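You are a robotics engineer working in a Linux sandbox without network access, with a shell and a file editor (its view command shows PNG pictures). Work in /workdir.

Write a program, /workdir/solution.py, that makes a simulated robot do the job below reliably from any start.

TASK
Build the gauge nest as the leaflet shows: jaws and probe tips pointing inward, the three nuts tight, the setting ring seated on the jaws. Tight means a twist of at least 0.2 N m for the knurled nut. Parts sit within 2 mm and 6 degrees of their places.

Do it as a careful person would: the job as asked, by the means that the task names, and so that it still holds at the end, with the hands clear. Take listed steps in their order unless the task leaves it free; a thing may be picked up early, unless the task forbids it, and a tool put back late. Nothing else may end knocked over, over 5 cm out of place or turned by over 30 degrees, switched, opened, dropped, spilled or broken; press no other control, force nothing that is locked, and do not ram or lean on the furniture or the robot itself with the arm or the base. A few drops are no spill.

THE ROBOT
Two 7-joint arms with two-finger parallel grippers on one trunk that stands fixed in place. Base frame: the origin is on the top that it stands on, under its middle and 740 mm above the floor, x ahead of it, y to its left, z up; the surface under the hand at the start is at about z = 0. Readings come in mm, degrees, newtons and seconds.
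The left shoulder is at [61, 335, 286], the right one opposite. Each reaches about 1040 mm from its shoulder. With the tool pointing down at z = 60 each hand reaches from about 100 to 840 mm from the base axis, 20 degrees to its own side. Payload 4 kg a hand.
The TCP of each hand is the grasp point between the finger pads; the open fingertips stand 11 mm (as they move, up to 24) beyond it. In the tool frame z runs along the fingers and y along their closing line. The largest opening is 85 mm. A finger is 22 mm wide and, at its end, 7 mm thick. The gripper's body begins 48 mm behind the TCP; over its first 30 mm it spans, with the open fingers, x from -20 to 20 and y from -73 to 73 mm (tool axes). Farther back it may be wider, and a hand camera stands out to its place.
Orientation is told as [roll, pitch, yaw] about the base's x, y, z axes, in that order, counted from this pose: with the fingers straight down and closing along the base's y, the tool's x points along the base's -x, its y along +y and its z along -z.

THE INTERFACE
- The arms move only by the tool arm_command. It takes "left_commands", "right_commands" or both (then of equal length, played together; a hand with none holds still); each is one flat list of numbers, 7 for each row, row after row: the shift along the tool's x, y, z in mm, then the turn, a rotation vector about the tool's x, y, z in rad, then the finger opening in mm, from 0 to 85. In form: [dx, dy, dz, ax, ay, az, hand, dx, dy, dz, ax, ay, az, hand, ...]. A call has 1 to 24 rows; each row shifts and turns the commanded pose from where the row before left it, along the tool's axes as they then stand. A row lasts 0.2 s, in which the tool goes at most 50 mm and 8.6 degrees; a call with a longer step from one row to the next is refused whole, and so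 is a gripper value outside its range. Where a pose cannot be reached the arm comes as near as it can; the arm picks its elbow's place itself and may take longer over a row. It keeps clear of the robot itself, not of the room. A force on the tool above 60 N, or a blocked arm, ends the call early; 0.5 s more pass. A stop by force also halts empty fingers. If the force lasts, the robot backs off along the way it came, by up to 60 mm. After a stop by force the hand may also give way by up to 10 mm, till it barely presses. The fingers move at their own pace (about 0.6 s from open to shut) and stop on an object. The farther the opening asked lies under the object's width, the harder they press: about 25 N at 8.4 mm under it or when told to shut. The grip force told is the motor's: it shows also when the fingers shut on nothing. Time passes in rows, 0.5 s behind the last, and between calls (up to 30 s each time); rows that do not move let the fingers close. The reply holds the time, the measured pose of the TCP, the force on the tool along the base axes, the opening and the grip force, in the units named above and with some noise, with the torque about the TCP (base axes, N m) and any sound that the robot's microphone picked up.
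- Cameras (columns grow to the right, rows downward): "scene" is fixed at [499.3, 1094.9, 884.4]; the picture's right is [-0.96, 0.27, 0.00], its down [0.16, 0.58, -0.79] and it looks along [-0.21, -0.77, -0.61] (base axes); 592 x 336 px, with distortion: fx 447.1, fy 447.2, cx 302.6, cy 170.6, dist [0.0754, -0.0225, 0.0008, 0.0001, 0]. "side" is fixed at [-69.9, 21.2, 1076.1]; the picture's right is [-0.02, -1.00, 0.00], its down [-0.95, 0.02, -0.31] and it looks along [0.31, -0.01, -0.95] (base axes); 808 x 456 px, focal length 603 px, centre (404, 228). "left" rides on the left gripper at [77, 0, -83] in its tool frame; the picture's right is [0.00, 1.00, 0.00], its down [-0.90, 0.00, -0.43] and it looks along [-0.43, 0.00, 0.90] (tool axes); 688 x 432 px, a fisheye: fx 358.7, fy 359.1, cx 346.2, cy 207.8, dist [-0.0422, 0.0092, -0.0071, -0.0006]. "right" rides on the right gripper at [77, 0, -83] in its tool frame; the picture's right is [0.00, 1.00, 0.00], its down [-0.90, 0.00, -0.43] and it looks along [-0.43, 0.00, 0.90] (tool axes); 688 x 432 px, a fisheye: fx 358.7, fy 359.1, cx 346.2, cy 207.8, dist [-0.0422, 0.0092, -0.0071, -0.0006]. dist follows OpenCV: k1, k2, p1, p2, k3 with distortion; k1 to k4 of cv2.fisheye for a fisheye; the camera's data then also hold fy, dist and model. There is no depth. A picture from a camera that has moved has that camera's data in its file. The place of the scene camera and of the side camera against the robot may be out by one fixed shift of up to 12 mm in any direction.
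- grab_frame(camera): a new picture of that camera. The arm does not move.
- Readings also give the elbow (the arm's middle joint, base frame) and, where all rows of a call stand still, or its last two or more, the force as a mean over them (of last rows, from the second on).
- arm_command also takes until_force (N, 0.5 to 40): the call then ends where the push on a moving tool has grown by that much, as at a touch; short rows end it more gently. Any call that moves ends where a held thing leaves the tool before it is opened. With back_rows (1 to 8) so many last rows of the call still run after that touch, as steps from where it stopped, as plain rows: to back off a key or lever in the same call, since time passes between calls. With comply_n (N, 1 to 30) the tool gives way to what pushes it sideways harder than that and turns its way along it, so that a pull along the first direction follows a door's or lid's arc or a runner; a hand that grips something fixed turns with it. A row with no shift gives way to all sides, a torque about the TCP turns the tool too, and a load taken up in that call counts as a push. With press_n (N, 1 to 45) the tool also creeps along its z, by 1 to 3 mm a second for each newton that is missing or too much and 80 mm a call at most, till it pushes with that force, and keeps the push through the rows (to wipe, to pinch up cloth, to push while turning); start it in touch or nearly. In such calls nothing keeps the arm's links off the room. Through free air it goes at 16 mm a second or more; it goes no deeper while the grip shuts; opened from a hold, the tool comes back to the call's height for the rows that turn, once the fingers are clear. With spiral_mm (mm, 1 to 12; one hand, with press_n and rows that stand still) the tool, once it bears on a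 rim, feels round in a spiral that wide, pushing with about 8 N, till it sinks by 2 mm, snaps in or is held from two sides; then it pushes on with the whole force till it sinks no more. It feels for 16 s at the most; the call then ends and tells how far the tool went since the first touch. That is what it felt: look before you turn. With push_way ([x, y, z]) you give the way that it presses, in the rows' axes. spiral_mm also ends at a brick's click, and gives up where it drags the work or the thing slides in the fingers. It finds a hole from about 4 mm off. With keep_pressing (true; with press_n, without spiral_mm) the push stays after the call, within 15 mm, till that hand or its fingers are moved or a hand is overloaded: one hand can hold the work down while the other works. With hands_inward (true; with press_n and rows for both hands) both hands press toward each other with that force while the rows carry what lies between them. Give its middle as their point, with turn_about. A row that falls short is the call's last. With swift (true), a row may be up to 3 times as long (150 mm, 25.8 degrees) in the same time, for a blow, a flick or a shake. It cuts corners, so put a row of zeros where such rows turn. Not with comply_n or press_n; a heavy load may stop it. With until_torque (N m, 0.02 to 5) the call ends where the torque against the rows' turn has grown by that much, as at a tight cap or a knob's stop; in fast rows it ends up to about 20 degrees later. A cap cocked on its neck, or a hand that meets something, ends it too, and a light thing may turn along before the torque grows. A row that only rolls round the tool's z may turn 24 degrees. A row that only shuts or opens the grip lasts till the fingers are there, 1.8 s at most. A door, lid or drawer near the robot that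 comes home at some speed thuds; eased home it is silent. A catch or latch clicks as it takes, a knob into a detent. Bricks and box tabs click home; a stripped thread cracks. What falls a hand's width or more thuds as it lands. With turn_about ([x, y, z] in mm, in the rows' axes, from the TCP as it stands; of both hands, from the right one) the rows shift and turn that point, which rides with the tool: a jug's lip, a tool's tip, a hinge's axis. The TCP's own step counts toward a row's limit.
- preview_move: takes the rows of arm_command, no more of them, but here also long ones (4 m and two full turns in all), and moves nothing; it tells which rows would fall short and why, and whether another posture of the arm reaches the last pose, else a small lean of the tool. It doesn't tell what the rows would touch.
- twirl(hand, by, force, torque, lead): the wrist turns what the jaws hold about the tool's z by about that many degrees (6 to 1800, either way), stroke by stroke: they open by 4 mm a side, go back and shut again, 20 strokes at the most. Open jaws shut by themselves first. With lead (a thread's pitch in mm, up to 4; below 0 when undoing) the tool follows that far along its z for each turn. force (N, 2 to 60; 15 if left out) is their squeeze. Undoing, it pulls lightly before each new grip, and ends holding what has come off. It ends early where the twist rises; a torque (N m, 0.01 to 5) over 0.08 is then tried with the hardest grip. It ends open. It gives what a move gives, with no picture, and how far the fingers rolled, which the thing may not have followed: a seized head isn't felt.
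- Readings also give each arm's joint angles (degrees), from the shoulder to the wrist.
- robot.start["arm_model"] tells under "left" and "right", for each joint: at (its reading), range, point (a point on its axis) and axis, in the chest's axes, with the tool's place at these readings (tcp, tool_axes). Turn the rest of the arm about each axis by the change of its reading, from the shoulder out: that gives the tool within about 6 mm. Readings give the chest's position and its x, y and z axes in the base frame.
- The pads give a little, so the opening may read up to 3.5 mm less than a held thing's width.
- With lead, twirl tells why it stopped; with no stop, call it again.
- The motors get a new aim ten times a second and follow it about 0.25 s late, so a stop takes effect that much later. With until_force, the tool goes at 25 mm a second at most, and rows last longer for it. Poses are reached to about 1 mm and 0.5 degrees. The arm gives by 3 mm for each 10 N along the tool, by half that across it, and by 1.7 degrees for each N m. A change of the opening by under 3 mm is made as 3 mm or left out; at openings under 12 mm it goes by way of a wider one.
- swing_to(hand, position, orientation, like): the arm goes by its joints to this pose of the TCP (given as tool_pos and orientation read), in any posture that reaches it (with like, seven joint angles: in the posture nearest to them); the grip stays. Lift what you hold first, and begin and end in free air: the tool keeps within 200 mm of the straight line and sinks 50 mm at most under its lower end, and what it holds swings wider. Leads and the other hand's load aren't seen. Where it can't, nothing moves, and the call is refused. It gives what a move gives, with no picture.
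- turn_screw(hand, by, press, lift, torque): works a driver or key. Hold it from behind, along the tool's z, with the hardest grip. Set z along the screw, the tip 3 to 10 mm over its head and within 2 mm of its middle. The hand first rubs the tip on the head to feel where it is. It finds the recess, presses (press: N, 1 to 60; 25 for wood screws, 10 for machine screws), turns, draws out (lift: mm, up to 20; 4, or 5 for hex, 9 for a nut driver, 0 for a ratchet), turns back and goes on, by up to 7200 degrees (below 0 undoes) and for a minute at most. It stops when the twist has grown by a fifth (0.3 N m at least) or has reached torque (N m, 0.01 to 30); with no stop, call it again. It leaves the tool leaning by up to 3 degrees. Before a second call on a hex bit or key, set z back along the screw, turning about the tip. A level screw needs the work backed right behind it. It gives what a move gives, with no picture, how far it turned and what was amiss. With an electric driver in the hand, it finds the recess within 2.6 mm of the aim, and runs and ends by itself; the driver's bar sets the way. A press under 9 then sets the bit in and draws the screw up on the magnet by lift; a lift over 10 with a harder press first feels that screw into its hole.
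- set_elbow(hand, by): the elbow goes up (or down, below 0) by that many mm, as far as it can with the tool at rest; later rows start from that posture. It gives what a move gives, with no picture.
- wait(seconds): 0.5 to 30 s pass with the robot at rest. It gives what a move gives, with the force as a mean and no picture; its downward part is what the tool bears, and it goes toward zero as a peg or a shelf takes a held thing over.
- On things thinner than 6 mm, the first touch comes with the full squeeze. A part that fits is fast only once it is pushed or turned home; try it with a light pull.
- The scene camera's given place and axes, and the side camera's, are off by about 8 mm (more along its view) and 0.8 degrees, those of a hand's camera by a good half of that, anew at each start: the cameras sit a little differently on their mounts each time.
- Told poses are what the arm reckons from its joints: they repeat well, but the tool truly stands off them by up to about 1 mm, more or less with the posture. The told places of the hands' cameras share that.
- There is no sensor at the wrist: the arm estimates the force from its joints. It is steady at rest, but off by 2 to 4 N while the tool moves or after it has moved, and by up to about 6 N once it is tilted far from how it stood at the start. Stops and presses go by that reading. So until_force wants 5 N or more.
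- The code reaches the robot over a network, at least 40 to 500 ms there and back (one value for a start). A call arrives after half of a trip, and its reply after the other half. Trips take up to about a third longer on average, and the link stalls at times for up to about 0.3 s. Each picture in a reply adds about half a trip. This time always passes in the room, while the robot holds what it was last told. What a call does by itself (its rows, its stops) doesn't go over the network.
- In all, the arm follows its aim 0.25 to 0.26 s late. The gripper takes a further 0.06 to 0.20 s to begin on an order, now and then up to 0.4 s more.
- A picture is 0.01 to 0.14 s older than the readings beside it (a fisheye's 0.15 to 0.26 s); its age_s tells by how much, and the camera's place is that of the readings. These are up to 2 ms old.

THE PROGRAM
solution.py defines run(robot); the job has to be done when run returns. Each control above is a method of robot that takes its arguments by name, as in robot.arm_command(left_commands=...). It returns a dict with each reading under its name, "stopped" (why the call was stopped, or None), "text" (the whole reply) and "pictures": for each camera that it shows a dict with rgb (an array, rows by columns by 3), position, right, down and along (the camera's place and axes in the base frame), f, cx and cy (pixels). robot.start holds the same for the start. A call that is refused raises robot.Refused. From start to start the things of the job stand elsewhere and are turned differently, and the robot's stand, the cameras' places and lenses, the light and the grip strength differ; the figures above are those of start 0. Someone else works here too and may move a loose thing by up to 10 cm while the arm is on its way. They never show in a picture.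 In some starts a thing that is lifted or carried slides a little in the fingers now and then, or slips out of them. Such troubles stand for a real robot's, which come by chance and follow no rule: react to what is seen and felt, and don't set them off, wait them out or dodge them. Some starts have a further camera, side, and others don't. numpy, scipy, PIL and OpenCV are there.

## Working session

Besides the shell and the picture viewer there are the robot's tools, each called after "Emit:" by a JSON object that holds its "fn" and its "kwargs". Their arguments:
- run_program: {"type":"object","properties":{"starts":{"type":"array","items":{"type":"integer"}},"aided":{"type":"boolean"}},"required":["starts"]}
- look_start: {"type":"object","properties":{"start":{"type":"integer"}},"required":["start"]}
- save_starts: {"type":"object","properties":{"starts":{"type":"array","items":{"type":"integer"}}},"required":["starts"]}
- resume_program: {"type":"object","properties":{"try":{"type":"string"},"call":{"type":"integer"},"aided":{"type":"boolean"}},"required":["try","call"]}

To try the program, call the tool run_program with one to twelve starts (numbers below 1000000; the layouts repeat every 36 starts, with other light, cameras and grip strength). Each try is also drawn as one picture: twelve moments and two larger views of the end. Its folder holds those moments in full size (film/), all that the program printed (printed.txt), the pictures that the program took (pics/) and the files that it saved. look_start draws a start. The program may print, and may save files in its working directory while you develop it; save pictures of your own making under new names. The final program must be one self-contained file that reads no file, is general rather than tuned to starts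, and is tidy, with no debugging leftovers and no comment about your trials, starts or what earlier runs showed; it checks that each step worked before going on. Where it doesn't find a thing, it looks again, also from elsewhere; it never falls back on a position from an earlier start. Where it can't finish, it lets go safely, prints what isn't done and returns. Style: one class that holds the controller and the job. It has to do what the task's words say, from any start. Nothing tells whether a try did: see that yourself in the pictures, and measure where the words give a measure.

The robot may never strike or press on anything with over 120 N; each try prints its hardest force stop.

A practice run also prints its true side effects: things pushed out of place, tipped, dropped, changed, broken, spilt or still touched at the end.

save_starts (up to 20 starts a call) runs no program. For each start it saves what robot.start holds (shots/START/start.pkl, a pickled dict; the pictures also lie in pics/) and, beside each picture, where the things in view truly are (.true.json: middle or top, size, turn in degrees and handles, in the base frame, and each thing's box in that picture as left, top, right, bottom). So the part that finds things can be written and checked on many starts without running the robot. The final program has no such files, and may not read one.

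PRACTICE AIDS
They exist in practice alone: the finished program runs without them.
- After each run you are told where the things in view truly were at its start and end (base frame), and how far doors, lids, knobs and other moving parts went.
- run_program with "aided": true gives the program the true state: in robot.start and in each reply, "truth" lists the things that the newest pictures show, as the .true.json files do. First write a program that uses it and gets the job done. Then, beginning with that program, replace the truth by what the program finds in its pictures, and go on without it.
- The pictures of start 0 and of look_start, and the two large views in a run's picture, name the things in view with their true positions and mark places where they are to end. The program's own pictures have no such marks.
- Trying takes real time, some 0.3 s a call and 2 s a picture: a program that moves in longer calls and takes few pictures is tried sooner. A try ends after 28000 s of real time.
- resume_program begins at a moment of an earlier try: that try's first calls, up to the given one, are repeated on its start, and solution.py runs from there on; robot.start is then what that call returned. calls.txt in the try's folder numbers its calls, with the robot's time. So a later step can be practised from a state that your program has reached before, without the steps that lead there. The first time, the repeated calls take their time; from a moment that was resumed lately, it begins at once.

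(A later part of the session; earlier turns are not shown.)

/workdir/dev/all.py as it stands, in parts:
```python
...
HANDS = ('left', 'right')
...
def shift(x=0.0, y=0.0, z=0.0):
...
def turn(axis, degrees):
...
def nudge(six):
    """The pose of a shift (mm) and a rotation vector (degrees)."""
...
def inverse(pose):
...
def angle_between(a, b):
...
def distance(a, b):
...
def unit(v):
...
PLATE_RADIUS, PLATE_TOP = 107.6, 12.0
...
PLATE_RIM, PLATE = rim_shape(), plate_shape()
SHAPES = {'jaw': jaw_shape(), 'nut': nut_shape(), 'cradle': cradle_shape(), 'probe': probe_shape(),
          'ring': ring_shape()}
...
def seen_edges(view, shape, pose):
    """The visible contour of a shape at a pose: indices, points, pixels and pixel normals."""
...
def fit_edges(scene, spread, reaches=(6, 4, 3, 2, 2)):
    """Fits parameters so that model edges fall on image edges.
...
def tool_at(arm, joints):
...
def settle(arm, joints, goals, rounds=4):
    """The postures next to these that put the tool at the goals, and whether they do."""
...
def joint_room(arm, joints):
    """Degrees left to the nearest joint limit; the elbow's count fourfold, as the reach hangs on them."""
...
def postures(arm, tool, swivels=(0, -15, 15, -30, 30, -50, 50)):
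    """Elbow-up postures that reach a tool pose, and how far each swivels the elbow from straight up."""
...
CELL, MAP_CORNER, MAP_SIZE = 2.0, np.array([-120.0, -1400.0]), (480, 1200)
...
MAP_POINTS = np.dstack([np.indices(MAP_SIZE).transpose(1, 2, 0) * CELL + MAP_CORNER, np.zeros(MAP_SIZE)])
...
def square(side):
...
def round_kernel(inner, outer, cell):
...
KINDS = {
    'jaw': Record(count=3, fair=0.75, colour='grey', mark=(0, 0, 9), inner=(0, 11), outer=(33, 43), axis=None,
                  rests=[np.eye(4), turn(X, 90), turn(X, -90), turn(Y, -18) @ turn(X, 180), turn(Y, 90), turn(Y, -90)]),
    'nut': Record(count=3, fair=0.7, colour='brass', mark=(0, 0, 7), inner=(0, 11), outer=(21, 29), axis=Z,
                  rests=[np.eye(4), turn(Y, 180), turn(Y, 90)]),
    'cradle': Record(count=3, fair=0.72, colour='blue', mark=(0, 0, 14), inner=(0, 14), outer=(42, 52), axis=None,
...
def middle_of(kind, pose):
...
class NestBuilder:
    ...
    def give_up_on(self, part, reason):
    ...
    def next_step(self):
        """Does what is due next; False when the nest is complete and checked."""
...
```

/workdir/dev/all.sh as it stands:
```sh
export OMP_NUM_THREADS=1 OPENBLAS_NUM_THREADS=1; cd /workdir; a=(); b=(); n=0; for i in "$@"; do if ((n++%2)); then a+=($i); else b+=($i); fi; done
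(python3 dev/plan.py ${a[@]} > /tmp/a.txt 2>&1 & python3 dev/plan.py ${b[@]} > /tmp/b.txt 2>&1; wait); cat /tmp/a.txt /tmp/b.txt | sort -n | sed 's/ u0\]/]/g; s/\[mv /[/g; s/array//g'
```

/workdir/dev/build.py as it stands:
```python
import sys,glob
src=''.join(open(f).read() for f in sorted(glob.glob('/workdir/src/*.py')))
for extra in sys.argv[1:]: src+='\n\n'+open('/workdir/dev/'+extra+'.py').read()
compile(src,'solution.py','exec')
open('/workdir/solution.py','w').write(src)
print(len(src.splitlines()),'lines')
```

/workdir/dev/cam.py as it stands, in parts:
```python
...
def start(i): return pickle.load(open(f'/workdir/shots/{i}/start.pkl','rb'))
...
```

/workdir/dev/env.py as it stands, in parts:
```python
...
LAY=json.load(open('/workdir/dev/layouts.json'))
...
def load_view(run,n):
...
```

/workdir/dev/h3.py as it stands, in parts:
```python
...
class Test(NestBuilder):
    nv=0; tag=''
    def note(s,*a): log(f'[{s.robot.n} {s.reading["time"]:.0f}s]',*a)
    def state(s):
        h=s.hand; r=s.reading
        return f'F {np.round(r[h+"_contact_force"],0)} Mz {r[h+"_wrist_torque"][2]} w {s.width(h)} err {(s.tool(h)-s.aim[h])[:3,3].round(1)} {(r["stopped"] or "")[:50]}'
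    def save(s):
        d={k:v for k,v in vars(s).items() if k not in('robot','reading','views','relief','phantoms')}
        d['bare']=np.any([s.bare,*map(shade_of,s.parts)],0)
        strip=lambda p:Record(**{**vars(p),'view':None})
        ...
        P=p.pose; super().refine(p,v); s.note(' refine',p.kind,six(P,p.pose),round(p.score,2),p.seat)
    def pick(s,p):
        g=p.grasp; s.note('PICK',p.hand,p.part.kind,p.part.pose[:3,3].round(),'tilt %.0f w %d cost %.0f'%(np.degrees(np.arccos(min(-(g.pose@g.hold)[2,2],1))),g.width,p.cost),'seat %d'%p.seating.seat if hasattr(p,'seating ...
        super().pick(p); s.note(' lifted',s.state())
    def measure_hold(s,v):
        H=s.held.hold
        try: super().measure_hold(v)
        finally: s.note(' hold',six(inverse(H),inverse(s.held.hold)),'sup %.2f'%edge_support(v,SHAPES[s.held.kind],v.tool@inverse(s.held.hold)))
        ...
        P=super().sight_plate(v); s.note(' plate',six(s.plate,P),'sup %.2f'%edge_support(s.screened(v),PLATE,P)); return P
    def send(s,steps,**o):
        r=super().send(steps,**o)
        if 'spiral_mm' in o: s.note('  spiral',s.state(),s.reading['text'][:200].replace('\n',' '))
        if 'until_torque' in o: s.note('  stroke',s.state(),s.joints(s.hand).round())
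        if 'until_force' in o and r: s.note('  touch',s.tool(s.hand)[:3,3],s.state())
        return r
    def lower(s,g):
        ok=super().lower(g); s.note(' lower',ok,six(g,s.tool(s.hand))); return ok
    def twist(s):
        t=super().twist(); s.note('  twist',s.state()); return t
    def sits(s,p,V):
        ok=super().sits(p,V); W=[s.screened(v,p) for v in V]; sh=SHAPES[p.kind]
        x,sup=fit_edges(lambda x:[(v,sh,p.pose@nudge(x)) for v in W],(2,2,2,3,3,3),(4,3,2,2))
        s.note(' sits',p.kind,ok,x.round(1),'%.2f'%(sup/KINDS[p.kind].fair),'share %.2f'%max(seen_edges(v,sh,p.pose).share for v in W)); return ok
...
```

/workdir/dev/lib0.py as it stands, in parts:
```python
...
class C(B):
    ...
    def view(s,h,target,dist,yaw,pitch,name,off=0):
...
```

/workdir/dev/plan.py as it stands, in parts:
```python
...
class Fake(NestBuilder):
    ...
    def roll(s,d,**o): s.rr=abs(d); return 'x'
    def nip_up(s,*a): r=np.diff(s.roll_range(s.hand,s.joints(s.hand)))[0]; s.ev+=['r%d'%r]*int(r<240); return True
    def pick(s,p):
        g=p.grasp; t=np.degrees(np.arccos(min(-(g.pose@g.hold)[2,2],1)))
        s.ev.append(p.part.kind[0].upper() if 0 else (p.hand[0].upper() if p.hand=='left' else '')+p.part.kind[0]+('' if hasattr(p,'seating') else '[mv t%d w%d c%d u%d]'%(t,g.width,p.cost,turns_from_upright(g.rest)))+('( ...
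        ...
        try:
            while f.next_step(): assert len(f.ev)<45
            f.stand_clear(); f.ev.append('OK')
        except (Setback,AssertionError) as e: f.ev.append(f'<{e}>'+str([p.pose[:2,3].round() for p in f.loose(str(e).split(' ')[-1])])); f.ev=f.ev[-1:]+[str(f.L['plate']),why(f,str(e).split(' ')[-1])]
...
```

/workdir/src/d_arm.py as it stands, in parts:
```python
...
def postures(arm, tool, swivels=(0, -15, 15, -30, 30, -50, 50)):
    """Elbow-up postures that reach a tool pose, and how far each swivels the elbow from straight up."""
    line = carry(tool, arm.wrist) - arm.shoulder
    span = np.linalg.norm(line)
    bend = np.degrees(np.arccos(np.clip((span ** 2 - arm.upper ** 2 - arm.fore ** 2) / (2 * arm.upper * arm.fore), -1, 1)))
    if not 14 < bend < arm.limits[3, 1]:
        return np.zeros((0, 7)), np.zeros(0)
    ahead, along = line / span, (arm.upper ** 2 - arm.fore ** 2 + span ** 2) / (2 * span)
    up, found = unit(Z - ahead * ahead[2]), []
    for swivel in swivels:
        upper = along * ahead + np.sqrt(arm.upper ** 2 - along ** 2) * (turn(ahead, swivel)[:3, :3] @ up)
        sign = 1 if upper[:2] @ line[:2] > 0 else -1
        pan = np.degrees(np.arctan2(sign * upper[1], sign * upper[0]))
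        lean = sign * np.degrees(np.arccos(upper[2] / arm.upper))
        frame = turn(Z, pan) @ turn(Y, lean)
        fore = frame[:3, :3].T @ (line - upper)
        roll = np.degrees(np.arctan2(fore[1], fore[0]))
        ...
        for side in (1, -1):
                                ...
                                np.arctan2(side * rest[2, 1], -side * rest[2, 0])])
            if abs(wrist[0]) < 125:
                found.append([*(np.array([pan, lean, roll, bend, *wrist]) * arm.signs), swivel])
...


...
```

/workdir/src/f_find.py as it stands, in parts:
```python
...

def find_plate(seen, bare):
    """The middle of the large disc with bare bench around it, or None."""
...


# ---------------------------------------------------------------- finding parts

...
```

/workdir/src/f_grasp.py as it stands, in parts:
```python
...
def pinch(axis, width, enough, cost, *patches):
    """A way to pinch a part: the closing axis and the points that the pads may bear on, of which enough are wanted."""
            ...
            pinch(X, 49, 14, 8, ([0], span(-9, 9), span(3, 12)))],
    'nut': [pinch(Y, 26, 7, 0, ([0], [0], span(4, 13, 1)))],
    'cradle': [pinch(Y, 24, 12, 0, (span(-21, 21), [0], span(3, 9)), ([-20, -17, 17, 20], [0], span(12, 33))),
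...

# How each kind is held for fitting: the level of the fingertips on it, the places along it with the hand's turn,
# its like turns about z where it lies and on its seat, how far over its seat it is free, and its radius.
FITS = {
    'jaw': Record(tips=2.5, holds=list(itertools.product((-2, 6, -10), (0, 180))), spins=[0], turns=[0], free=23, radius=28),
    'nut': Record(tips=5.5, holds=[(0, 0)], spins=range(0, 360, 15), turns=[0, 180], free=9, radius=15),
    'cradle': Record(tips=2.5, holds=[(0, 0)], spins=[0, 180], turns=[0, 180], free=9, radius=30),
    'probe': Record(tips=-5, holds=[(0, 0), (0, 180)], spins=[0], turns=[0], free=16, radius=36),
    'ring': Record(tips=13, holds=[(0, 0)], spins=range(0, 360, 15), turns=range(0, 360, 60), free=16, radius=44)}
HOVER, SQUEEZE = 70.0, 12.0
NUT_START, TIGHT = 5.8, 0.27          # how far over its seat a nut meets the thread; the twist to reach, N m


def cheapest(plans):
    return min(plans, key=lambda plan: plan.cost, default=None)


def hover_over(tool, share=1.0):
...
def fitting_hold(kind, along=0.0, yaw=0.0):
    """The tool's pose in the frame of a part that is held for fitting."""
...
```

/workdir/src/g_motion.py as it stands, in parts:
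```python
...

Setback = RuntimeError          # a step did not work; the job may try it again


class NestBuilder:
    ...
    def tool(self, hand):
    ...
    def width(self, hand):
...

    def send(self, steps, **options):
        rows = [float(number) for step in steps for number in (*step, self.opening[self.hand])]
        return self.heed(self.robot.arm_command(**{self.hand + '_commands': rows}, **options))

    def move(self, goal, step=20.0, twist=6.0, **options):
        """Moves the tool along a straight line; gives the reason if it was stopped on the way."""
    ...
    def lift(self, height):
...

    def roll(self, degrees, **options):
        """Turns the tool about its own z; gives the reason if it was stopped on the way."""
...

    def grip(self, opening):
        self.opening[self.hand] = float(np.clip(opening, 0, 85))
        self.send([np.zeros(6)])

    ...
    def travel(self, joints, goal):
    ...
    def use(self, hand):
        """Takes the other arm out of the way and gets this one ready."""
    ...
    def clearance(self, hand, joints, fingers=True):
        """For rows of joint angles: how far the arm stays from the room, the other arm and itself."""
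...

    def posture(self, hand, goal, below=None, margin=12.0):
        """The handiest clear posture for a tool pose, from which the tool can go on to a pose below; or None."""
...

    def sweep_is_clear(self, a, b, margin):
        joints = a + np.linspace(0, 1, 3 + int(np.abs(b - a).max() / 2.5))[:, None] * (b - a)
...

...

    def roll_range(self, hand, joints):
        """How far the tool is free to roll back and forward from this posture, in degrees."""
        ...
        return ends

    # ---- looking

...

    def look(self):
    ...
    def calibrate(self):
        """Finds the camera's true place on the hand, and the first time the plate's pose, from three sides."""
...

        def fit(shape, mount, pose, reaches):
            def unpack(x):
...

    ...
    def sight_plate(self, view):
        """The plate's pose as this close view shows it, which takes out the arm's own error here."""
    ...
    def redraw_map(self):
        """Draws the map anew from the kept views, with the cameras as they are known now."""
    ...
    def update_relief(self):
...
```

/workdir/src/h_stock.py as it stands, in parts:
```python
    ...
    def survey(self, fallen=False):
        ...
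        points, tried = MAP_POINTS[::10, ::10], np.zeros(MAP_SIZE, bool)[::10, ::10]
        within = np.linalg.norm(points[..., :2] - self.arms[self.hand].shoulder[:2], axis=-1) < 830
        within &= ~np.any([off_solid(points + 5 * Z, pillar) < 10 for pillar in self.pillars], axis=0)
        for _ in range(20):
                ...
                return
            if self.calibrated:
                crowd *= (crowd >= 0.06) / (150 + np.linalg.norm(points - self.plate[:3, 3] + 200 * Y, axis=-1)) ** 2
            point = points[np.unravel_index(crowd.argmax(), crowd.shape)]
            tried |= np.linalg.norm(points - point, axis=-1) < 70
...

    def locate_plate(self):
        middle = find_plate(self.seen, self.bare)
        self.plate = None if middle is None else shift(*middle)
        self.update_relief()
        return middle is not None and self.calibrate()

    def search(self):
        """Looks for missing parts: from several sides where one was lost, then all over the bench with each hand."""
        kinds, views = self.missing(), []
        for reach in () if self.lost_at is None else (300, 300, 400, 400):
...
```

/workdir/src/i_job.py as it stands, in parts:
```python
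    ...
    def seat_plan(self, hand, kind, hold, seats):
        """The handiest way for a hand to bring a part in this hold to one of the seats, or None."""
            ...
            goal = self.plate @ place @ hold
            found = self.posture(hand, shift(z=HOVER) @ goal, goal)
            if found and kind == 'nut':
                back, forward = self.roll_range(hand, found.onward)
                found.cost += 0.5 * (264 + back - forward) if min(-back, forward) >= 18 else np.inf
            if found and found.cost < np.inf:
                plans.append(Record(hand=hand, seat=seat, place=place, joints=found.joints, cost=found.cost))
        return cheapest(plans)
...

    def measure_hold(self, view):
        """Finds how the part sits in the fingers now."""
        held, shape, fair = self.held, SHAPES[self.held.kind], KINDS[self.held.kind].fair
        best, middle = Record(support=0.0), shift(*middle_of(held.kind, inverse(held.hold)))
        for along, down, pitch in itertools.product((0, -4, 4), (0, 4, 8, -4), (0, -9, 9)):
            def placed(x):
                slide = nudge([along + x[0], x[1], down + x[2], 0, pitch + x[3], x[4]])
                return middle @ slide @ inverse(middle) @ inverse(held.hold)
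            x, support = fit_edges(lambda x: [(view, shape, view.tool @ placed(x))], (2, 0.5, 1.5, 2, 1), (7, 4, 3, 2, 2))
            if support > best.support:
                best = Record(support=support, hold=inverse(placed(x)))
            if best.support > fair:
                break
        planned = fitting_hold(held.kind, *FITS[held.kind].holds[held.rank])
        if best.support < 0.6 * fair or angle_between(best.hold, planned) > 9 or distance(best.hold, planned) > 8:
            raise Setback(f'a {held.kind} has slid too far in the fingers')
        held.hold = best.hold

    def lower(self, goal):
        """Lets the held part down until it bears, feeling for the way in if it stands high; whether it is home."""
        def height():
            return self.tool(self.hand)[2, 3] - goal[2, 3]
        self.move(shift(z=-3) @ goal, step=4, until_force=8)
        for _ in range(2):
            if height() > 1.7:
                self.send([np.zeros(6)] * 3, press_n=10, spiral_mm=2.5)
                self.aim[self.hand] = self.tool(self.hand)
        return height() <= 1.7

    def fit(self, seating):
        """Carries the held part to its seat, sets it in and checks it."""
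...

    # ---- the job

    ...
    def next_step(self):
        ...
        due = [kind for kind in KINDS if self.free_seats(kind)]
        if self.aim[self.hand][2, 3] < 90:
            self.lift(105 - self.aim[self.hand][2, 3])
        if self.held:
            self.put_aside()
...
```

View /workdir/v/a.png

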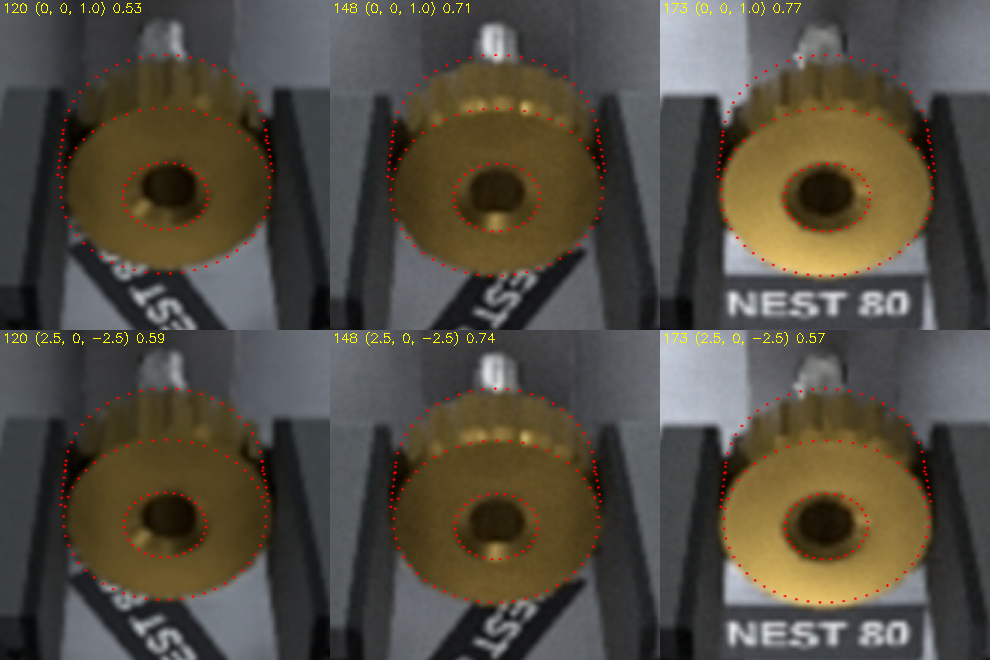

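```bash
cd /workdir && python3 - <<'EOF'
import re
def sub(path,old,new):
    s=open(path).read(); assert s.count(old)==1,(path,old[:40],s.count(old)); open(path,'w').write(s.replace(old,new))
def between(path,a,b,new):
    s=open(path).read(); i=s.index(a); j=s.index(b,i); open(path,'w').write(s[:i]+new+s[j:])
J,G,F='src/i_job.py','src/g_motion.py','src/f_grasp.py'
between(J,"    def measure_hold(","    def lower(",'''    def measure_hold(self, view):
        """Finds how the part sits in the fingers now.

        One picture does not tell how far off it is, so the likeliest place on its line of sight is taken.
        """
        held, shape, fair = self.held, SHAPES[self.held.kind], KINDS[self.held.kind].fair
        best, middle = Record(support=0.0), middle_of(held.kind, inverse(held.hold))
        for along, down, pitch in itertools.product((0, -4, 4), (0, 4, 8, -4), (0, -9, 9)):
            def placed(x):
                slide = nudge([along + x[0], x[1], down + x[2], 0, pitch + x[3], x[4]])
                return shift(*middle) @ slide @ shift(*-middle) @ inverse(held.hold)
            x, support = fit_edges(lambda x: [(view, shape, view.tool @ placed(x))], (2, 0.5, 1.5, 2, 1), (7, 4, 3, 2, 2))
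            if support > best.support + 0.03:
                best = Record(support=support, pose=placed(x))
            if best.support > 0.9 * fair:
                break
        if best.support < 0.6 * fair:
            raise Setback(f'a {held.kind} has slid out of its place in the fingers')
        sight = unit(middle_of(held.kind, best.pose) - self.mount[self.hand][:3, 3])
        weighted = sight / np.square([0.8, 0.8, 1.6])
        hold = inverse(shift(*sight * (weighted @ (middle - middle_of(held.kind, best.pose))) / (weighted @ sight)) @ best.pose)
        planned = fitting_hold(held.kind, *FITS[held.kind].holds[held.rank])
        if angle_between(hold, planned) > 9 or distance(hold, planned) > 8:
            raise Setback(f'a {held.kind} has slid too far in the fingers')
        held.hold = hold

''')
between(J,"    def lower(","    def fit(",'''    def lower(self, goal):
        """Lets the held part down until it bears, feeling for the way in if it stands high; whether it is home."""
        def home():
            return self.tool(self.hand)[2, 3] - goal[2, 3] < FITS[self.held.kind].high
        self.move(shift(z=-3) @ goal, step=4, until_force=8)
        for _ in range(2):
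            if not home():
                self.send([STILL] * 3, press_n=10, spiral_mm=2.5)
                self.aim[self.hand] = self.tool(self.hand)
        return home()

''')
between(J,"    def twist(","    # ---- the job",'''    def run_down(self, seat, hold):
        """Three strokes on a nut, in a grip so light that it slips when the nut has come down."""
        roll = np.radians([0, 0, 0, 0, 0, STROKE / 3])
        steps = [STILL, roll, roll, roll, STILL, -roll, -roll, -roll]
        self.move(seat @ turn(Z, STROKE / 2) @ hold)
        if self.send(steps * 3, ([NUT_WIDTH - 6] * 4 + [self.opening[self.hand]] * 4) * 3, turn_about=inverse(hold)[:3, 3].tolist()):
            raise Setback('the fingers were stopped while turning a nut')

    def nip_up(self, seat, hold):
        """Slow strokes on a nut in a firm grip, with a reading of the twist at each step; whether it is tight."""
        def twist_at(angle):
            self.move(seat @ turn(Z, angle) @ hold)
            return self.reading[self.hand + '_wrist_torque'][2]
        idle, strokes, opening = [], [], self.opening[self.hand]
        while len(strokes) < 6:
            idle += [twist_at(15) for _ in range(4)]
            self.grip(NUT_WIDTH - SQUEEZE - 2)
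            if abs(self.width(self.hand) - NUT_WIDTH) > 3.5:
                self.grip(opening)
                return False
            strokes.append(np.convolve([twist_at(angle) for angle in range(12, -16, -3)], np.ones(3) / 3, 'valid'))
            self.grip(opening)
            if strokes[-1].max() - np.mean(idle) < 0.6 * TIGHT:
                return False
            if len(strokes) > 1 and np.mean(strokes[-3:], 0).max() - np.mean(idle) > TIGHT:
                return True
        return False

    def tighten(self, nut):
        """Runs a nut down and draws it tight; the pads take it off their middle, to have room beside the jaw's wall."""
        hold, hands = fitting_hold('nut'), (self.hand, HANDS[self.hand == 'left'])
        plan = next(filter(None, (self.seat_plan(hand, 'nut', hold, [nut.seat]) for hand in hands)), None)
        if plan is None:
            raise Setback('no room to turn a nut')
        self.use(plan.hand)
        self.grip(NUT_WIDTH + 8)
        self.travel(plan.joints, shift(z=HOVER) @ self.plate @ plan.place @ hold)
        seat = self.sight_plate(self.look()) @ plan.place
        hold = shift(*plan.place[:3, :3].T @ unit(plan.place[:3, 3] * [1, 1, 0]) * 6 - 1.5 * Z) @ hold
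        self.move(shift(z=20) @ seat @ hold)
        if self.move(seat @ hold, step=5, until_force=8):
            raise Setback('the fingers did not get down around a nut')
        for rounds in (13, 1, 1, 2, 2):
            for _ in range(rounds):
                self.run_down(seat, hold)
            if self.nip_up(seat, hold):
                nut.pose, nut.tight = seat, True
                break
        self.lift(HOVER)
        if not self.sits(nut, [self.look()]) and not nut.tight:
            self.give_up_on(nut, 'a nut has left its stud')
        if not nut.tight:
            raise Setback('a nut does not draw tight')

''')
sub(J,'''            found = self.posture(hand, shift(z=HOVER) @ goal, goal)
            if found and kind == 'nut':
                back, forward = self.roll_range(hand, found.onward)
                found.cost += 0.5 * (264 + back - forward) if min(-back, forward) >= 18 else np.inf
            if found and found.cost < np.inf:
''','''            strokes = [goal @ turn(Z, 0.65 * way * STROKE) for way in (-1, 1) if kind == 'nut']
            if found := self.posture(hand, shift(z=HOVER) @ goal, goal, *strokes):
''')
sub(J,'''        if self.aim[self.hand][2, 3] < 90:
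''','''        if self.aim[self.hand][2, 3] < 90:
            self.grip(self.opening[self.hand])
''')
between(G,"    def roll_range(","    # ---- looking","")
between(G,"    def roll(","    def grip(","")
sub(G,'''    def send(self, steps, **options):
        rows = [float(number) for step in steps for number in (*step, self.opening[self.hand])]
''','''    def send(self, steps, openings=None, **options):
        openings = openings or [self.opening[self.hand]] * len(steps)
        rows = [float(number) for step, opening in zip(steps, openings) for number in (*step, opening)]
''')
between(G,"    def posture(","    def sweep_is_clear(",'''    def posture(self, hand, goal, *onward, margin=12.0):
        """The handiest clear posture for a tool pose, from which the tool can go on to further poses; or None."""
        arm = self.arms[hand]
        joints, swivels = postures(arm, goal)
        if not len(joints):
            return None
        gaps, room, later = self.clearance(hand, joints, not onward), joint_room(arm, joints), joints
        for pose in onward:
            later, reached = settle(arm, later, pose, 6)
            gaps = np.where(reached, np.minimum(gaps, self.clearance(hand, later, False)), 0)
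            room = np.minimum(room, joint_room(arm, later))
        costs = (np.abs(swivels) + np.maximum(45 - gaps, 0) + np.maximum(25 - room, 0)
                 + 0.1 * np.abs(joints - self.joints(hand)).sum(1) + np.where((gaps < margin) | (room < 3), np.inf, 0))
        best = costs.argmin()
        return Record(joints=joints[best], cost=costs[best]) if costs[best] < np.inf else None

''')
s=open(G).read().replace('[np.zeros(6)]','[STILL]').replace("Setback = RuntimeError          # a step did not work; the job may try it again\n","Setback = RuntimeError          # a step did not work; the job may try it again\nSTILL = np.zeros(6)             # a row that does not move\n"); open(G,'w').write(s)
between(F,"# How each kind is held","def cheapest(",'''# How each kind is held for fitting: the level of the fingertips on it, the places along it with the hand's turn,
# its like turns about z where it lies and on its seat, how far over its seat it is free, how high it may seem to
# stand when it is home, and its radius.
FITS = {
    'jaw': Record(tips=2.5, holds=list(itertools.product((-2, 6, -10), (0, 180))), spins=[0], turns=[0],
                  free=23, high=2.5, radius=28),
    'nut': Record(tips=5.5, holds=[(0, 0)], spins=range(0, 360, 15), turns=[0, 180], free=9, high=1.7, radius=15),
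    'cradle': Record(tips=2.5, holds=[(0, 0)], spins=[0, 180], turns=[0, 180], free=9, high=2.5, radius=30),
    'probe': Record(tips=-5, holds=[(0, 0), (0, 180)], spins=[0], turns=[0], free=16, high=2.5, radius=36),
    'ring': Record(tips=13, holds=[(0, 0)], spins=range(0, 360, 15), turns=range(0, 360, 60), free=16, high=2.5, radius=44)}
HOVER, SQUEEZE = 70.0, 12.0
NUT_WIDTH, NUT_START = 26.0, 5.8          # a nut meets the thread this far over its seat
STROKE, TIGHT = 58.0, 0.24                # degrees for each grip on a nut; the twist to reach, N m


''')
sub(F,"'nut': [pinch(Y, 26, 7,","'nut': [pinch(Y, 26, 7,")
H='dev/h3.py'
sub(H,"    def send(s,steps,**o):\n        r=super().send(steps,**o)","    def send(s,steps,openings=None,**o):\n        r=super().send(steps,openings,**o)\n        if s.rec is not None: s.rec.append(round(100*s.reading[s.hand+'_wrist_torque'][2])); s.gf=max(s.gf,s.reading[s.hand+'_gripper_force'])\n        if 'turn_about' in o and (r or s.robot.n%8==0): s.note('  run',s.state(),s.joints(s.hand).round())")
sub(H,"    nv=0; tag=''","    nv=0; tag=''; rec=None; gf=0")
between(H,"    def twist(s):","    def sits(","""    def nip_up(s,*a):
        s.rec=[]; ok=super().nip_up(*a); s.note(' nip',ok,s.gf,' '.join(map(str,s.rec))); s.rec=None; return ok
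""")
P='dev/plan.py'
between(P,"    def roll(","    def pick(","    def run_down(s,*a): pass\n    def nip_up(s,*a): return True\n")
EOF
cat > dev/q.py <<'EOF'
exec(open('/workdir/dev/env.py').read())
def cands(seen,bare):
    disc = cv2.filter2D((seen & ~bare).astype(np.float32), -1, round_kernel(0, PLATE_RADIUS - 6, CELL))
    rim = cv2.filter2D(bare.astype(np.float32), -1, round_kernel(PLATE_RADIUS + 4, PLATE_RADIUS + 30, CELL))
    near = cv2.filter2D(bare.astype(np.float32), -1, round_kernel(PLATE_RADIUS + 3, PLATE_RADIUS + 14, CELL))
    s=disc+rim; pk=np.argwhere((s==cv2.dilate(s,square(100)))&(disc>0.8)&(rim>0.45))
    return [(MAP_POINTS[tuple(p)],disc[tuple(p)],rim[tuple(p)],near[tuple(p)]) for p in pk]
def rimfit(views,m):
    V=max(views,key=lambda v:seen_edges(v,PLATE_RIM,shift(*m)).share)
    x,sup=fit_edges(lambda x:[(V,PLATE_RIM,shift(*m+x))],(10,10,10),(12,8,5,3,2))
    return seen_edges(V,PLATE_RIM,shift(*m)).share,sup
def show(tag,b,true):
    for m,d,r,n in cands(b.seen,b.bare):
        print(tag,'T' if np.hypot(*(m[:2]-true))<30 else 'FALSE',m[:2],'%.2f %.2f %.2f'%(d,r,n),'share %.2f sup %.2f'%rimfit(b.views,m))
for i in range(36):
    b=NestBuilder(Record(start=start(i))); show(i,b,LAY[str(i)]['plate'])
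    if i==9:
        for n in (8,21):
            b.views.append(load_view('012_start9',n)); b.redraw_map(); show('9+',b,LAY['9']['plate'])
EOF
python3 dev/q.py; grep inspect runs/012_start9/log.txt | head -14
```

```text
0 FALSE [572. 510.] 0.95 0.46 0.42 share 1.00 sup 0.12
1 T [336. 216.] 1.00 0.81 0.79 share 0.98 sup 0.87
1 FALSE [572. 582.] 0.95 0.46 0.43 share 1.00 sup 0.15
2 T [ 340. -288.] 1.00 0.88 0.89 share 1.00 sup 0.91
3 T [ 342. -292.] 1.00 0.88 0.85 share 1.00 sup 0.95
3 FALSE [ 604. -294.] 0.80 0.51 0.48 share 0.89 sup 0.20
5 T [340. 212.] 1.00 0.89 0.88 share 1.00 sup 0.94
5 FALSE [582. 580.] 0.95 0.48 0.44 share 0.96 sup 0.15
6 T [340. 166.] 1.00 0.80 0.79 share 0.94 sup 0.81
6 FALSE [586. 524.] 0.93 0.51 0.46 share 0.94 sup 0.20
7 FALSE [540. 122.] 0.97 0.49 0.43 share 1.00 sup 0.16
7 FALSE [ 556. -422.] 0.95 0.48 0.43 share 0.94 sup 0.20
7 FALSE [ 556. -182.] 0.94 0.59 0.54 share 1.00 sup 0.18
8 T [ 364. -190.] 0.88 0.60 0.58 share 0.73 sup 0.97
8 FALSE [588. 168.] 0.95 0.56 0.50 share 1.00 sup 0.16
8 FALSE [ 626. -212.] 0.94 0.55 0.51 share 1.00 sup 0.19
8 FALSE [ 630. -456.] 0.96 0.47 0.43 share 1.00 sup 0.39
8 FALSE [838.  24.] 0.95 0.50 0.45 share 0.81 sup 0.09
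9 FALSE [ 372. -222.] 0.80 0.58 0.57 share 1.00 sup 0.19
9 FALSE [580. 176.] 0.95 0.64 0.58 share 1.00 sup 0.13
9 FALSE [ 626. -344.] 0.94 0.50 0.45 share 1.00 sup 0.19
9 FALSE [630. -86.] 0.97 0.45 0.42 share 1.00 sup 0.17
9+ FALSE [ 372. -222.] 0.80 0.58 0.57 share 1.00 sup 0.19
9+ FALSE [580. 176.] 0.95 0.64 0.58 share 1.00 sup 0.13
9+ FALSE [ 630. -346.] 0.95 0.50 0.44 share 1.00 sup 0.21
9+ FALSE [630. -86.] 0.97 0.45 0.42 share 1.00 sup 0.17
9+ FALSE [ 838. -724.] 0.96 0.48 0.44 share 1.00 sup 0.06
9+ FALSE [ 838. -520.] 0.95 0.49 0.44 share 1.00 sup 0.06
9+ FALSE [ 372. -222.] 0.80 0.58 0.57 share 1.00 sup 0.19
9+ FALSE [584. 172.] 0.87 0.68 0.64 share 1.00 sup 0.18
9+ FALSE [ 630. -346.] 0.95 0.50 0.44 share 1.00 sup 0.21
9+ FALSE [630. -86.] 0.97 0.45 0.42 share 1.00 sup 0.17
9+ FALSE [ 838. -724.] 0.96 0.48 0.44 share 1.00 sup 0.06
9+ FALSE [ 838. -520.] 0.95 0.49 0.44 share 1.00 sup 0.06
10 T [342. 210.] 0.99 0.78 0.71 share 1.00 sup 0.90
10 FALSE [582. 574.] 0.95 0.47 0.43 share 1.00 sup 0.15
12 T [352. 214.] 0.93 0.67 0.62 share 0.75 sup 1.00
12 FALSE [618. -14.] 0.95 0.49 0.44 share 0.92 sup 0.21
13 T [358. 114.] 0.87 0.67 0.59 share 0.76 sup 1.00
13 FALSE [590.  94.] 0.96 0.47 0.42 share 1.00 sup 0.31
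14 FALSE [ 620. -208.] 0.94 0.50 0.44 share 1.00 sup 0.24
15 FALSE [588.  64.] 0.86 0.55 0.50 share 0.91 sup 0.22
15 FALSE [ 620. -504.] 0.93 0.49 0.46 share 0.94 sup 0.21
16 T [ 344. -292.] 0.99 0.91 0.87 share 1.00 sup 0.88
16 FALSE [574.  56.] 0.82 0.54 0.51 share 0.94 sup 0.21
17 T [338. 218.] 0.98 0.81 0.74 share 1.00 sup 0.92
17 FALSE [588. 582.] 0.98 0.47 0.43 share 1.00 sup 0.25
17 FALSE [600.  -4.] 0.89 0.48 0.45 share 1.00 sup 0.17
19 FALSE [ 512. -150.] 0.84 0.53 0.49 share 0.91 sup 0.17
19 FALSE [ 518. -408.] 0.94 0.51 0.45 share 0.92 sup 0.18
20 T [ 340. -192.] 0.99 0.74 0.65 share 0.90 sup 0.85
20 FALSE [ 616. -394.] 0.96 0.47 0.43 share 1.00 sup 0.15
21 T [342. 208.] 0.97 0.79 0.75 share 1.00 sup 0.88
21 FALSE [578. 576.] 0.96 0.49 0.44 share 1.00 sup 0.23
22 T [338. 214.] 1.00 0.84 0.83 share 1.00 sup 0.93
22 FALSE [584. 568.] 0.95 0.50 0.44 share 1.00 sup 0.22
23 T [364. 208.] 0.82 0.65 0.66 share 0.71 sup 0.34
23 FALSE [580. 562.] 0.84 0.58 0.53 share 0.90 sup 0.19
23 FALSE [618. 276.] 0.84 0.54 0.51 share 0.92 sup 0.20
23 FALSE [624.   6.] 0.81 0.53 0.49 share 0.90 sup 0.24
24 FALSE [488. 464.] 0.89 0.68 0.64 share 1.00 sup 0.17
24 FALSE [ 498. -104.] 0.95 0.53 0.47 share 1.00 sup 0.24
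25 T [ 284. -546.] 0.82 0.89 0.77 share 0.90 sup 0.90
26 T [334. 216.] 0.99 0.76 0.74 share 0.92 sup 0.90
26 FALSE [572. 586.] 0.94 0.47 0.44 share 1.00 sup 0.19
27 FALSE [588.  74.] 0.95 0.54 0.48 share 1.00 sup 0.16
27 FALSE [ 614. -270.] 0.94 0.55 0.51 share 1.00 sup 0.23
27 FALSE [ 838. -132.] 0.95 0.49 0.44 share 0.79 sup 0.11
27 FALSE [838. -50.] 0.95 0.50 0.45 share 0.78 sup 0.14
28 T [344. 112.] 0.98 0.70 0.61 share 0.86 sup 1.00
28 FALSE [596. 138.] 0.89 0.51 0.49 share 0.93 sup 0.21
29 T [ 298. -232.] 0.96 0.64 0.62 share 0.81 sup 0.87
29 FALSE [536. 132.] 0.96 0.55 0.49 share 1.00 sup 0.17
29 FALSE [ 560. -218.] 0.93 0.62 0.57 share 1.00 sup 0.16
30 T [308. 162.] 0.86 0.64 0.58 share 0.77 sup 1.00
30 FALSE [534. 518.] 0.94 0.62 0.58 share 1.00 sup 0.22
30 FALSE [568. 190.] 0.94 0.51 0.49 share 0.98 sup 0.22
31 T [ 296. -236.] 0.98 0.70 0.59 share 0.93 sup 0.96
31 FALSE [536. 120.] 0.96 0.60 0.54 share 1.00 sup 0.15
31 FALSE [ 568. -476.] 0.96 0.48 0.44 share 1.00 sup 0.22
31 FALSE [ 568. -226.] 0.94 0.56 0.51 share 1.00 sup 0.13
32 FALSE [586. 170.] 0.94 0.60 0.55 share 1.00 sup 0.14
32 FALSE [ 618. -404.] 0.87 0.51 0.49 share 1.00 sup 0.12
32 FALSE [ 634. -166.] 0.94 0.52 0.48 share 0.96 sup 0.22
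32 FALSE [838.   0.] 0.96 0.48 0.43 share 0.74 sup 0.09
34 T [336. 214.] 0.99 0.82 0.84 share 1.00 sup 0.91
34 FALSE [572. 588.] 0.96 0.47 0.44 share 1.00 sup 0.16
34 FALSE [614. -40.] 0.93 0.45 0.43 share 1.00 sup 0.24
35 T [ 356. -298.] 0.93 0.52 0.55 share 0.72 sup 0.97
35 FALSE [576.  82.] 0.95 0.49 0.44 share 1.00 sup 0.18
35 FALSE [ 606. -550.] 0.96 0.48 0.43 share 0.99 sup 0.21
35 FALSE [ 612. -288.] 0.94 0.65 0.59 share 1.00 sup 0.21
35 FALSE [838. -82.] 0.95 0.47 0.44 share 0.70 sup 0.25
[8 31s] inspect right [ 800. -620.    0.] 430 -> [ 667. -620.  305.]
[12 50s] inspect right [580. 176.   0.] 350 -> [562.  46. 228.]
[15 58s] inspect right [580. 176.   0.] 260 -> [555. 133. 159.]
[18 66s] inspect right [580. 176.   0.] 350 -> [532.  56. 228.]
[21 74s] inspect right [220. 220.   0.] 430 -> [287. 106. 305.]
[24 79s] inspect right [ 332. -190.    0.] 350 -> [ 462. -208.  229.]
[27 87s] inspect right [ 332. -190.    0.] 260 -> [ 331. -190.  166.]
[30 95s] inspect right [ 332. -190.    0.] 350 -> [380. -69. 228.]
[33 116s] inspect right [ 280. -420.    0.] 430 -> [ 280. -372.  328.]
[36 125s] inspect right [ 160. -700.    0.] 430 -> [ 202. -676.  328.]
[40 137s] inspect right [ 120. -200.    0.] 430 -> [  79. -175.  328.]
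[83 238s] inspect left [ 337. -188.    0.] 350 -> [ 257. -291.  228.]
[86 246s] inspect left [ 337. -188.    0.] 260 -> [ 338. -187.  166.]
[89 254s] inspect left [ 337. -188.    0.] 350 -> [ 388. -277.  166.]
```

```bash
cd /workdir && cat > dev/ed.py <<'EOF'
def sub(path,old,new):
    s=open(path).read(); assert s.count(old)==1,(path,old[:40],s.count(old)); open(path,'w').write(s.replace(old,new))
def between(path,a,b,new):
    s=open(path).read(); i=s.index(a); j=s.index(b,i); open(path,'w').write(s[:i]+new+s[j:])
J,G,F,S,FI,H,P='src/i_job.py','src/g_motion.py','src/f_grasp.py','src/h_stock.py','src/f_find.py','dev/h3.py','dev/plan.py'
EOF
python3 - <<'EOF'
exec(open('dev/ed.py').read())
between(FI,"def find_plate(","# ---------------------------------------------------------------- finding parts",'''def find_plate(views, seen, bare):
    """The place of the large disc with bare bench around it whose rim a view bears out, or None."""
    disc = cv2.filter2D((seen & ~bare).astype(np.float32), -1, round_kernel(0, PLATE_RADIUS - 6, CELL))
    rim = cv2.filter2D(bare.astype(np.float32), -1, round_kernel(PLATE_RADIUS + 4, PLATE_RADIUS + 30, CELL))
    for middle in MAP_POINTS[(disc + rim == cv2.dilate(disc + rim, square(100))) & (disc > 0.8) & (rim > 0.5)]:
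        for view in views:
            x, support = fit_edges(lambda x: [(view, PLATE_RIM, shift(*middle + x))], (10, 10, 10), (20, 12, 8, 5, 3, 2))
            if support > 0.6 and seen_edges(view, PLATE_RIM, shift(*middle + x)).share > 0.6:
                return shift(*(middle + x)[:2])
    return None


''')
between(S,"    def locate_plate(","    def search(",'''    def locate_plate(self):
        self.plate = find_plate(self.views, self.seen, self.bare)
        self.update_relief()
        if self.plate is not None and not self.calibrate():
            self.plate = None
            self.update_relief()
        return self.plate is not None

''')
sub(S,'''            if self.calibrated:
                crowd *= (crowd >= 0.06) / (150 + np.linalg.norm(points - self.plate[:3, 3] + 200 * Y, axis=-1)) ** 2
''','''            focus = self.plate[:3, 3] - 200 * Y if self.calibrated else shoulder * [1, 0.5, 0] + 250 * X
            crowd *= (crowd >= 0.06) / (150 + np.linalg.norm(points - focus, axis=-1)) ** 2
''')
sub(S,'''        within = np.linalg.norm(points[..., :2] - self.arms[self.hand].shoulder[:2], axis=-1) < 830
''','''        shoulder = self.arms[self.hand].shoulder
        within = np.linalg.norm(points[..., :2] - shoulder[:2], axis=-1) < 830
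''')
EOF
cat > dev/q.py <<'EOF'
exec(open('/workdir/dev/env.py').read())
o=[]
for i in range(36):
    b=NestBuilder(Record(start=start(i))); P=find_plate(b.views,b.seen,b.bare)
    o.append(f'{i}:'+('-' if P is None else '%.0f'%np.hypot(*(P[:2,3]-LAY[str(i)]['plate']))))
print(*o)
EOF
python3 dev/q.py; bash dev/all.sh 31 9 0
```

```text
0:- 1:4 2:4 3:1 4:- 5:4 6:5 7:- 8:- 9:- 10:10 11:- 12:3 13:7 14:- 15:- 16:6 17:4 18:- 19:- 20:4 21:5 22:5 23:7 24:- 25:5 26:9 27:- 28:5 29:1 30:2 31:5 32:- 33:- 34:8 35:9
0 8s dq3460 j j j[t0 w49 c45] j n Ln Ln[t14 w26 c74] Ln c c c[t14 w46 c62] c p p Lp[t14 w69 c98] Lp Lr OK
9 4s dq2818 j j Lj Ln n n c c c p p p[t52 w69 c126] p r OK
31 8s dq3594 <no clear way for the right arm>[] [288.2, -238.39999999999998] 
```

```bash
cd /workdir && cat > dev/q.py <<'EOF'
__name__='x'
exec(open('/workdir/dev/plan.py').read())
f=Fake(31)
tr=f.travel
def travel(j,g):
    try: tr(j,g)
    except Setback:
        h=f.hand; print(h,'from',f.joints(h),f.aim[h][:3,3],'to',j,g[:3,3],'other',f.joints('left'),f.aim['left'][:3,3],f.clearance(h,np.array([f.joints(h),j])),f.held and f.held.kind); 
        a=f.joints(h); Q=a+np.linspace(0,1,15)[:,None]*(j-a); print(f.clearance(h,Q).round()); print(tool_at(f.arms[h],Q)[:,:3,3].round().T); raise
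f.travel=travel
try:
    while f.next_step(): pass
except Setback as e: print(e,f.ev)
EOF
python3 dev/q.py
```

```text
right from [  4.89  12.38   0.18 133.09  -0.13  34.53 115.45] [ 327.2  -305.95  128.2 ] to [165.43  54.62 -37.65 128.3    8.79  53.85 142.21] [ -17.48 -426.53   73.83] other [-105.73   20.65  -36.97   83.08   12.38   80.38  168.48] [134.87 753.37 320.  ] [31.   17.25] None
[ 31.  31.  31.  31.  31.  20.  15. -10. -42.   3.  -2.  11.  27.  21.  17.]
[[ 327.  301.  261.  212.  158.  102.   50.    3.  -34.  -60.  -74.  -76.  -66.  -46.  -17.]
 [-306. -246. -197. -161. -140. -134. -143. -165. -197. -236. -279. -323. -364. -399. -427.]
 [ 128.  116.  105.   95.   87.   79.   74.   69.   66.   65.   64.   65.   67.   70.   74.]]
no clear way for the right arm ['j', 'j', 'Lj', 'n', 'n', 'n[mv t0 w26 c36 u0]', 'Ln', 'c', 'c', 'c[mv t0 w24 c29 u0]', 'Lc', 'p', 'p[mv t27 w69 c90 u0]', 'p', 'p[mv t52 w69 c166 u0]']
```

```bash
cd /workdir && python3 - <<'EOF'
exec(open('dev/ed.py').read())
sub('src/d_arm.py',"            if abs(wrist[0]) < 125:","            if abs(wrist[0]) < 125 and pan * np.sign(arm.shoulder[1]) > -135:")
sub(P,"            while f.next_step(): assert len(f.ev)<45\n","""            bad=0
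            while True:
                assert len(f.ev)<45
                try:
                    if not f.next_step(): break
                except Setback as e:
                    bad+=1; f.ev.append('<'+str(e)[:14]+'>')
                    if bad>2: raise
""")
EOF
bash dev/all.sh 31 19; python3 dev/build.py base h3
```

```text
19 13s dq5824 j Lj Lj[t14 w49 c55] Lj n n n[t0 w26 c33] Ln Lc Lc[t14 w46 c41] Lc c[t0 w46 c48] Lc p p p[t14 w69 c87] Lp Lr[t14 w80 c41] Lr OK
31 10s dq5148 j j Lj n n n[t0 w26 c36] Ln c c c[t0 w24 c29] Lc p p[t27 w69 c90] p p[t52 w69 c172] Lp Lr[t14 w80 c39] Lr OK
1922 lines
```

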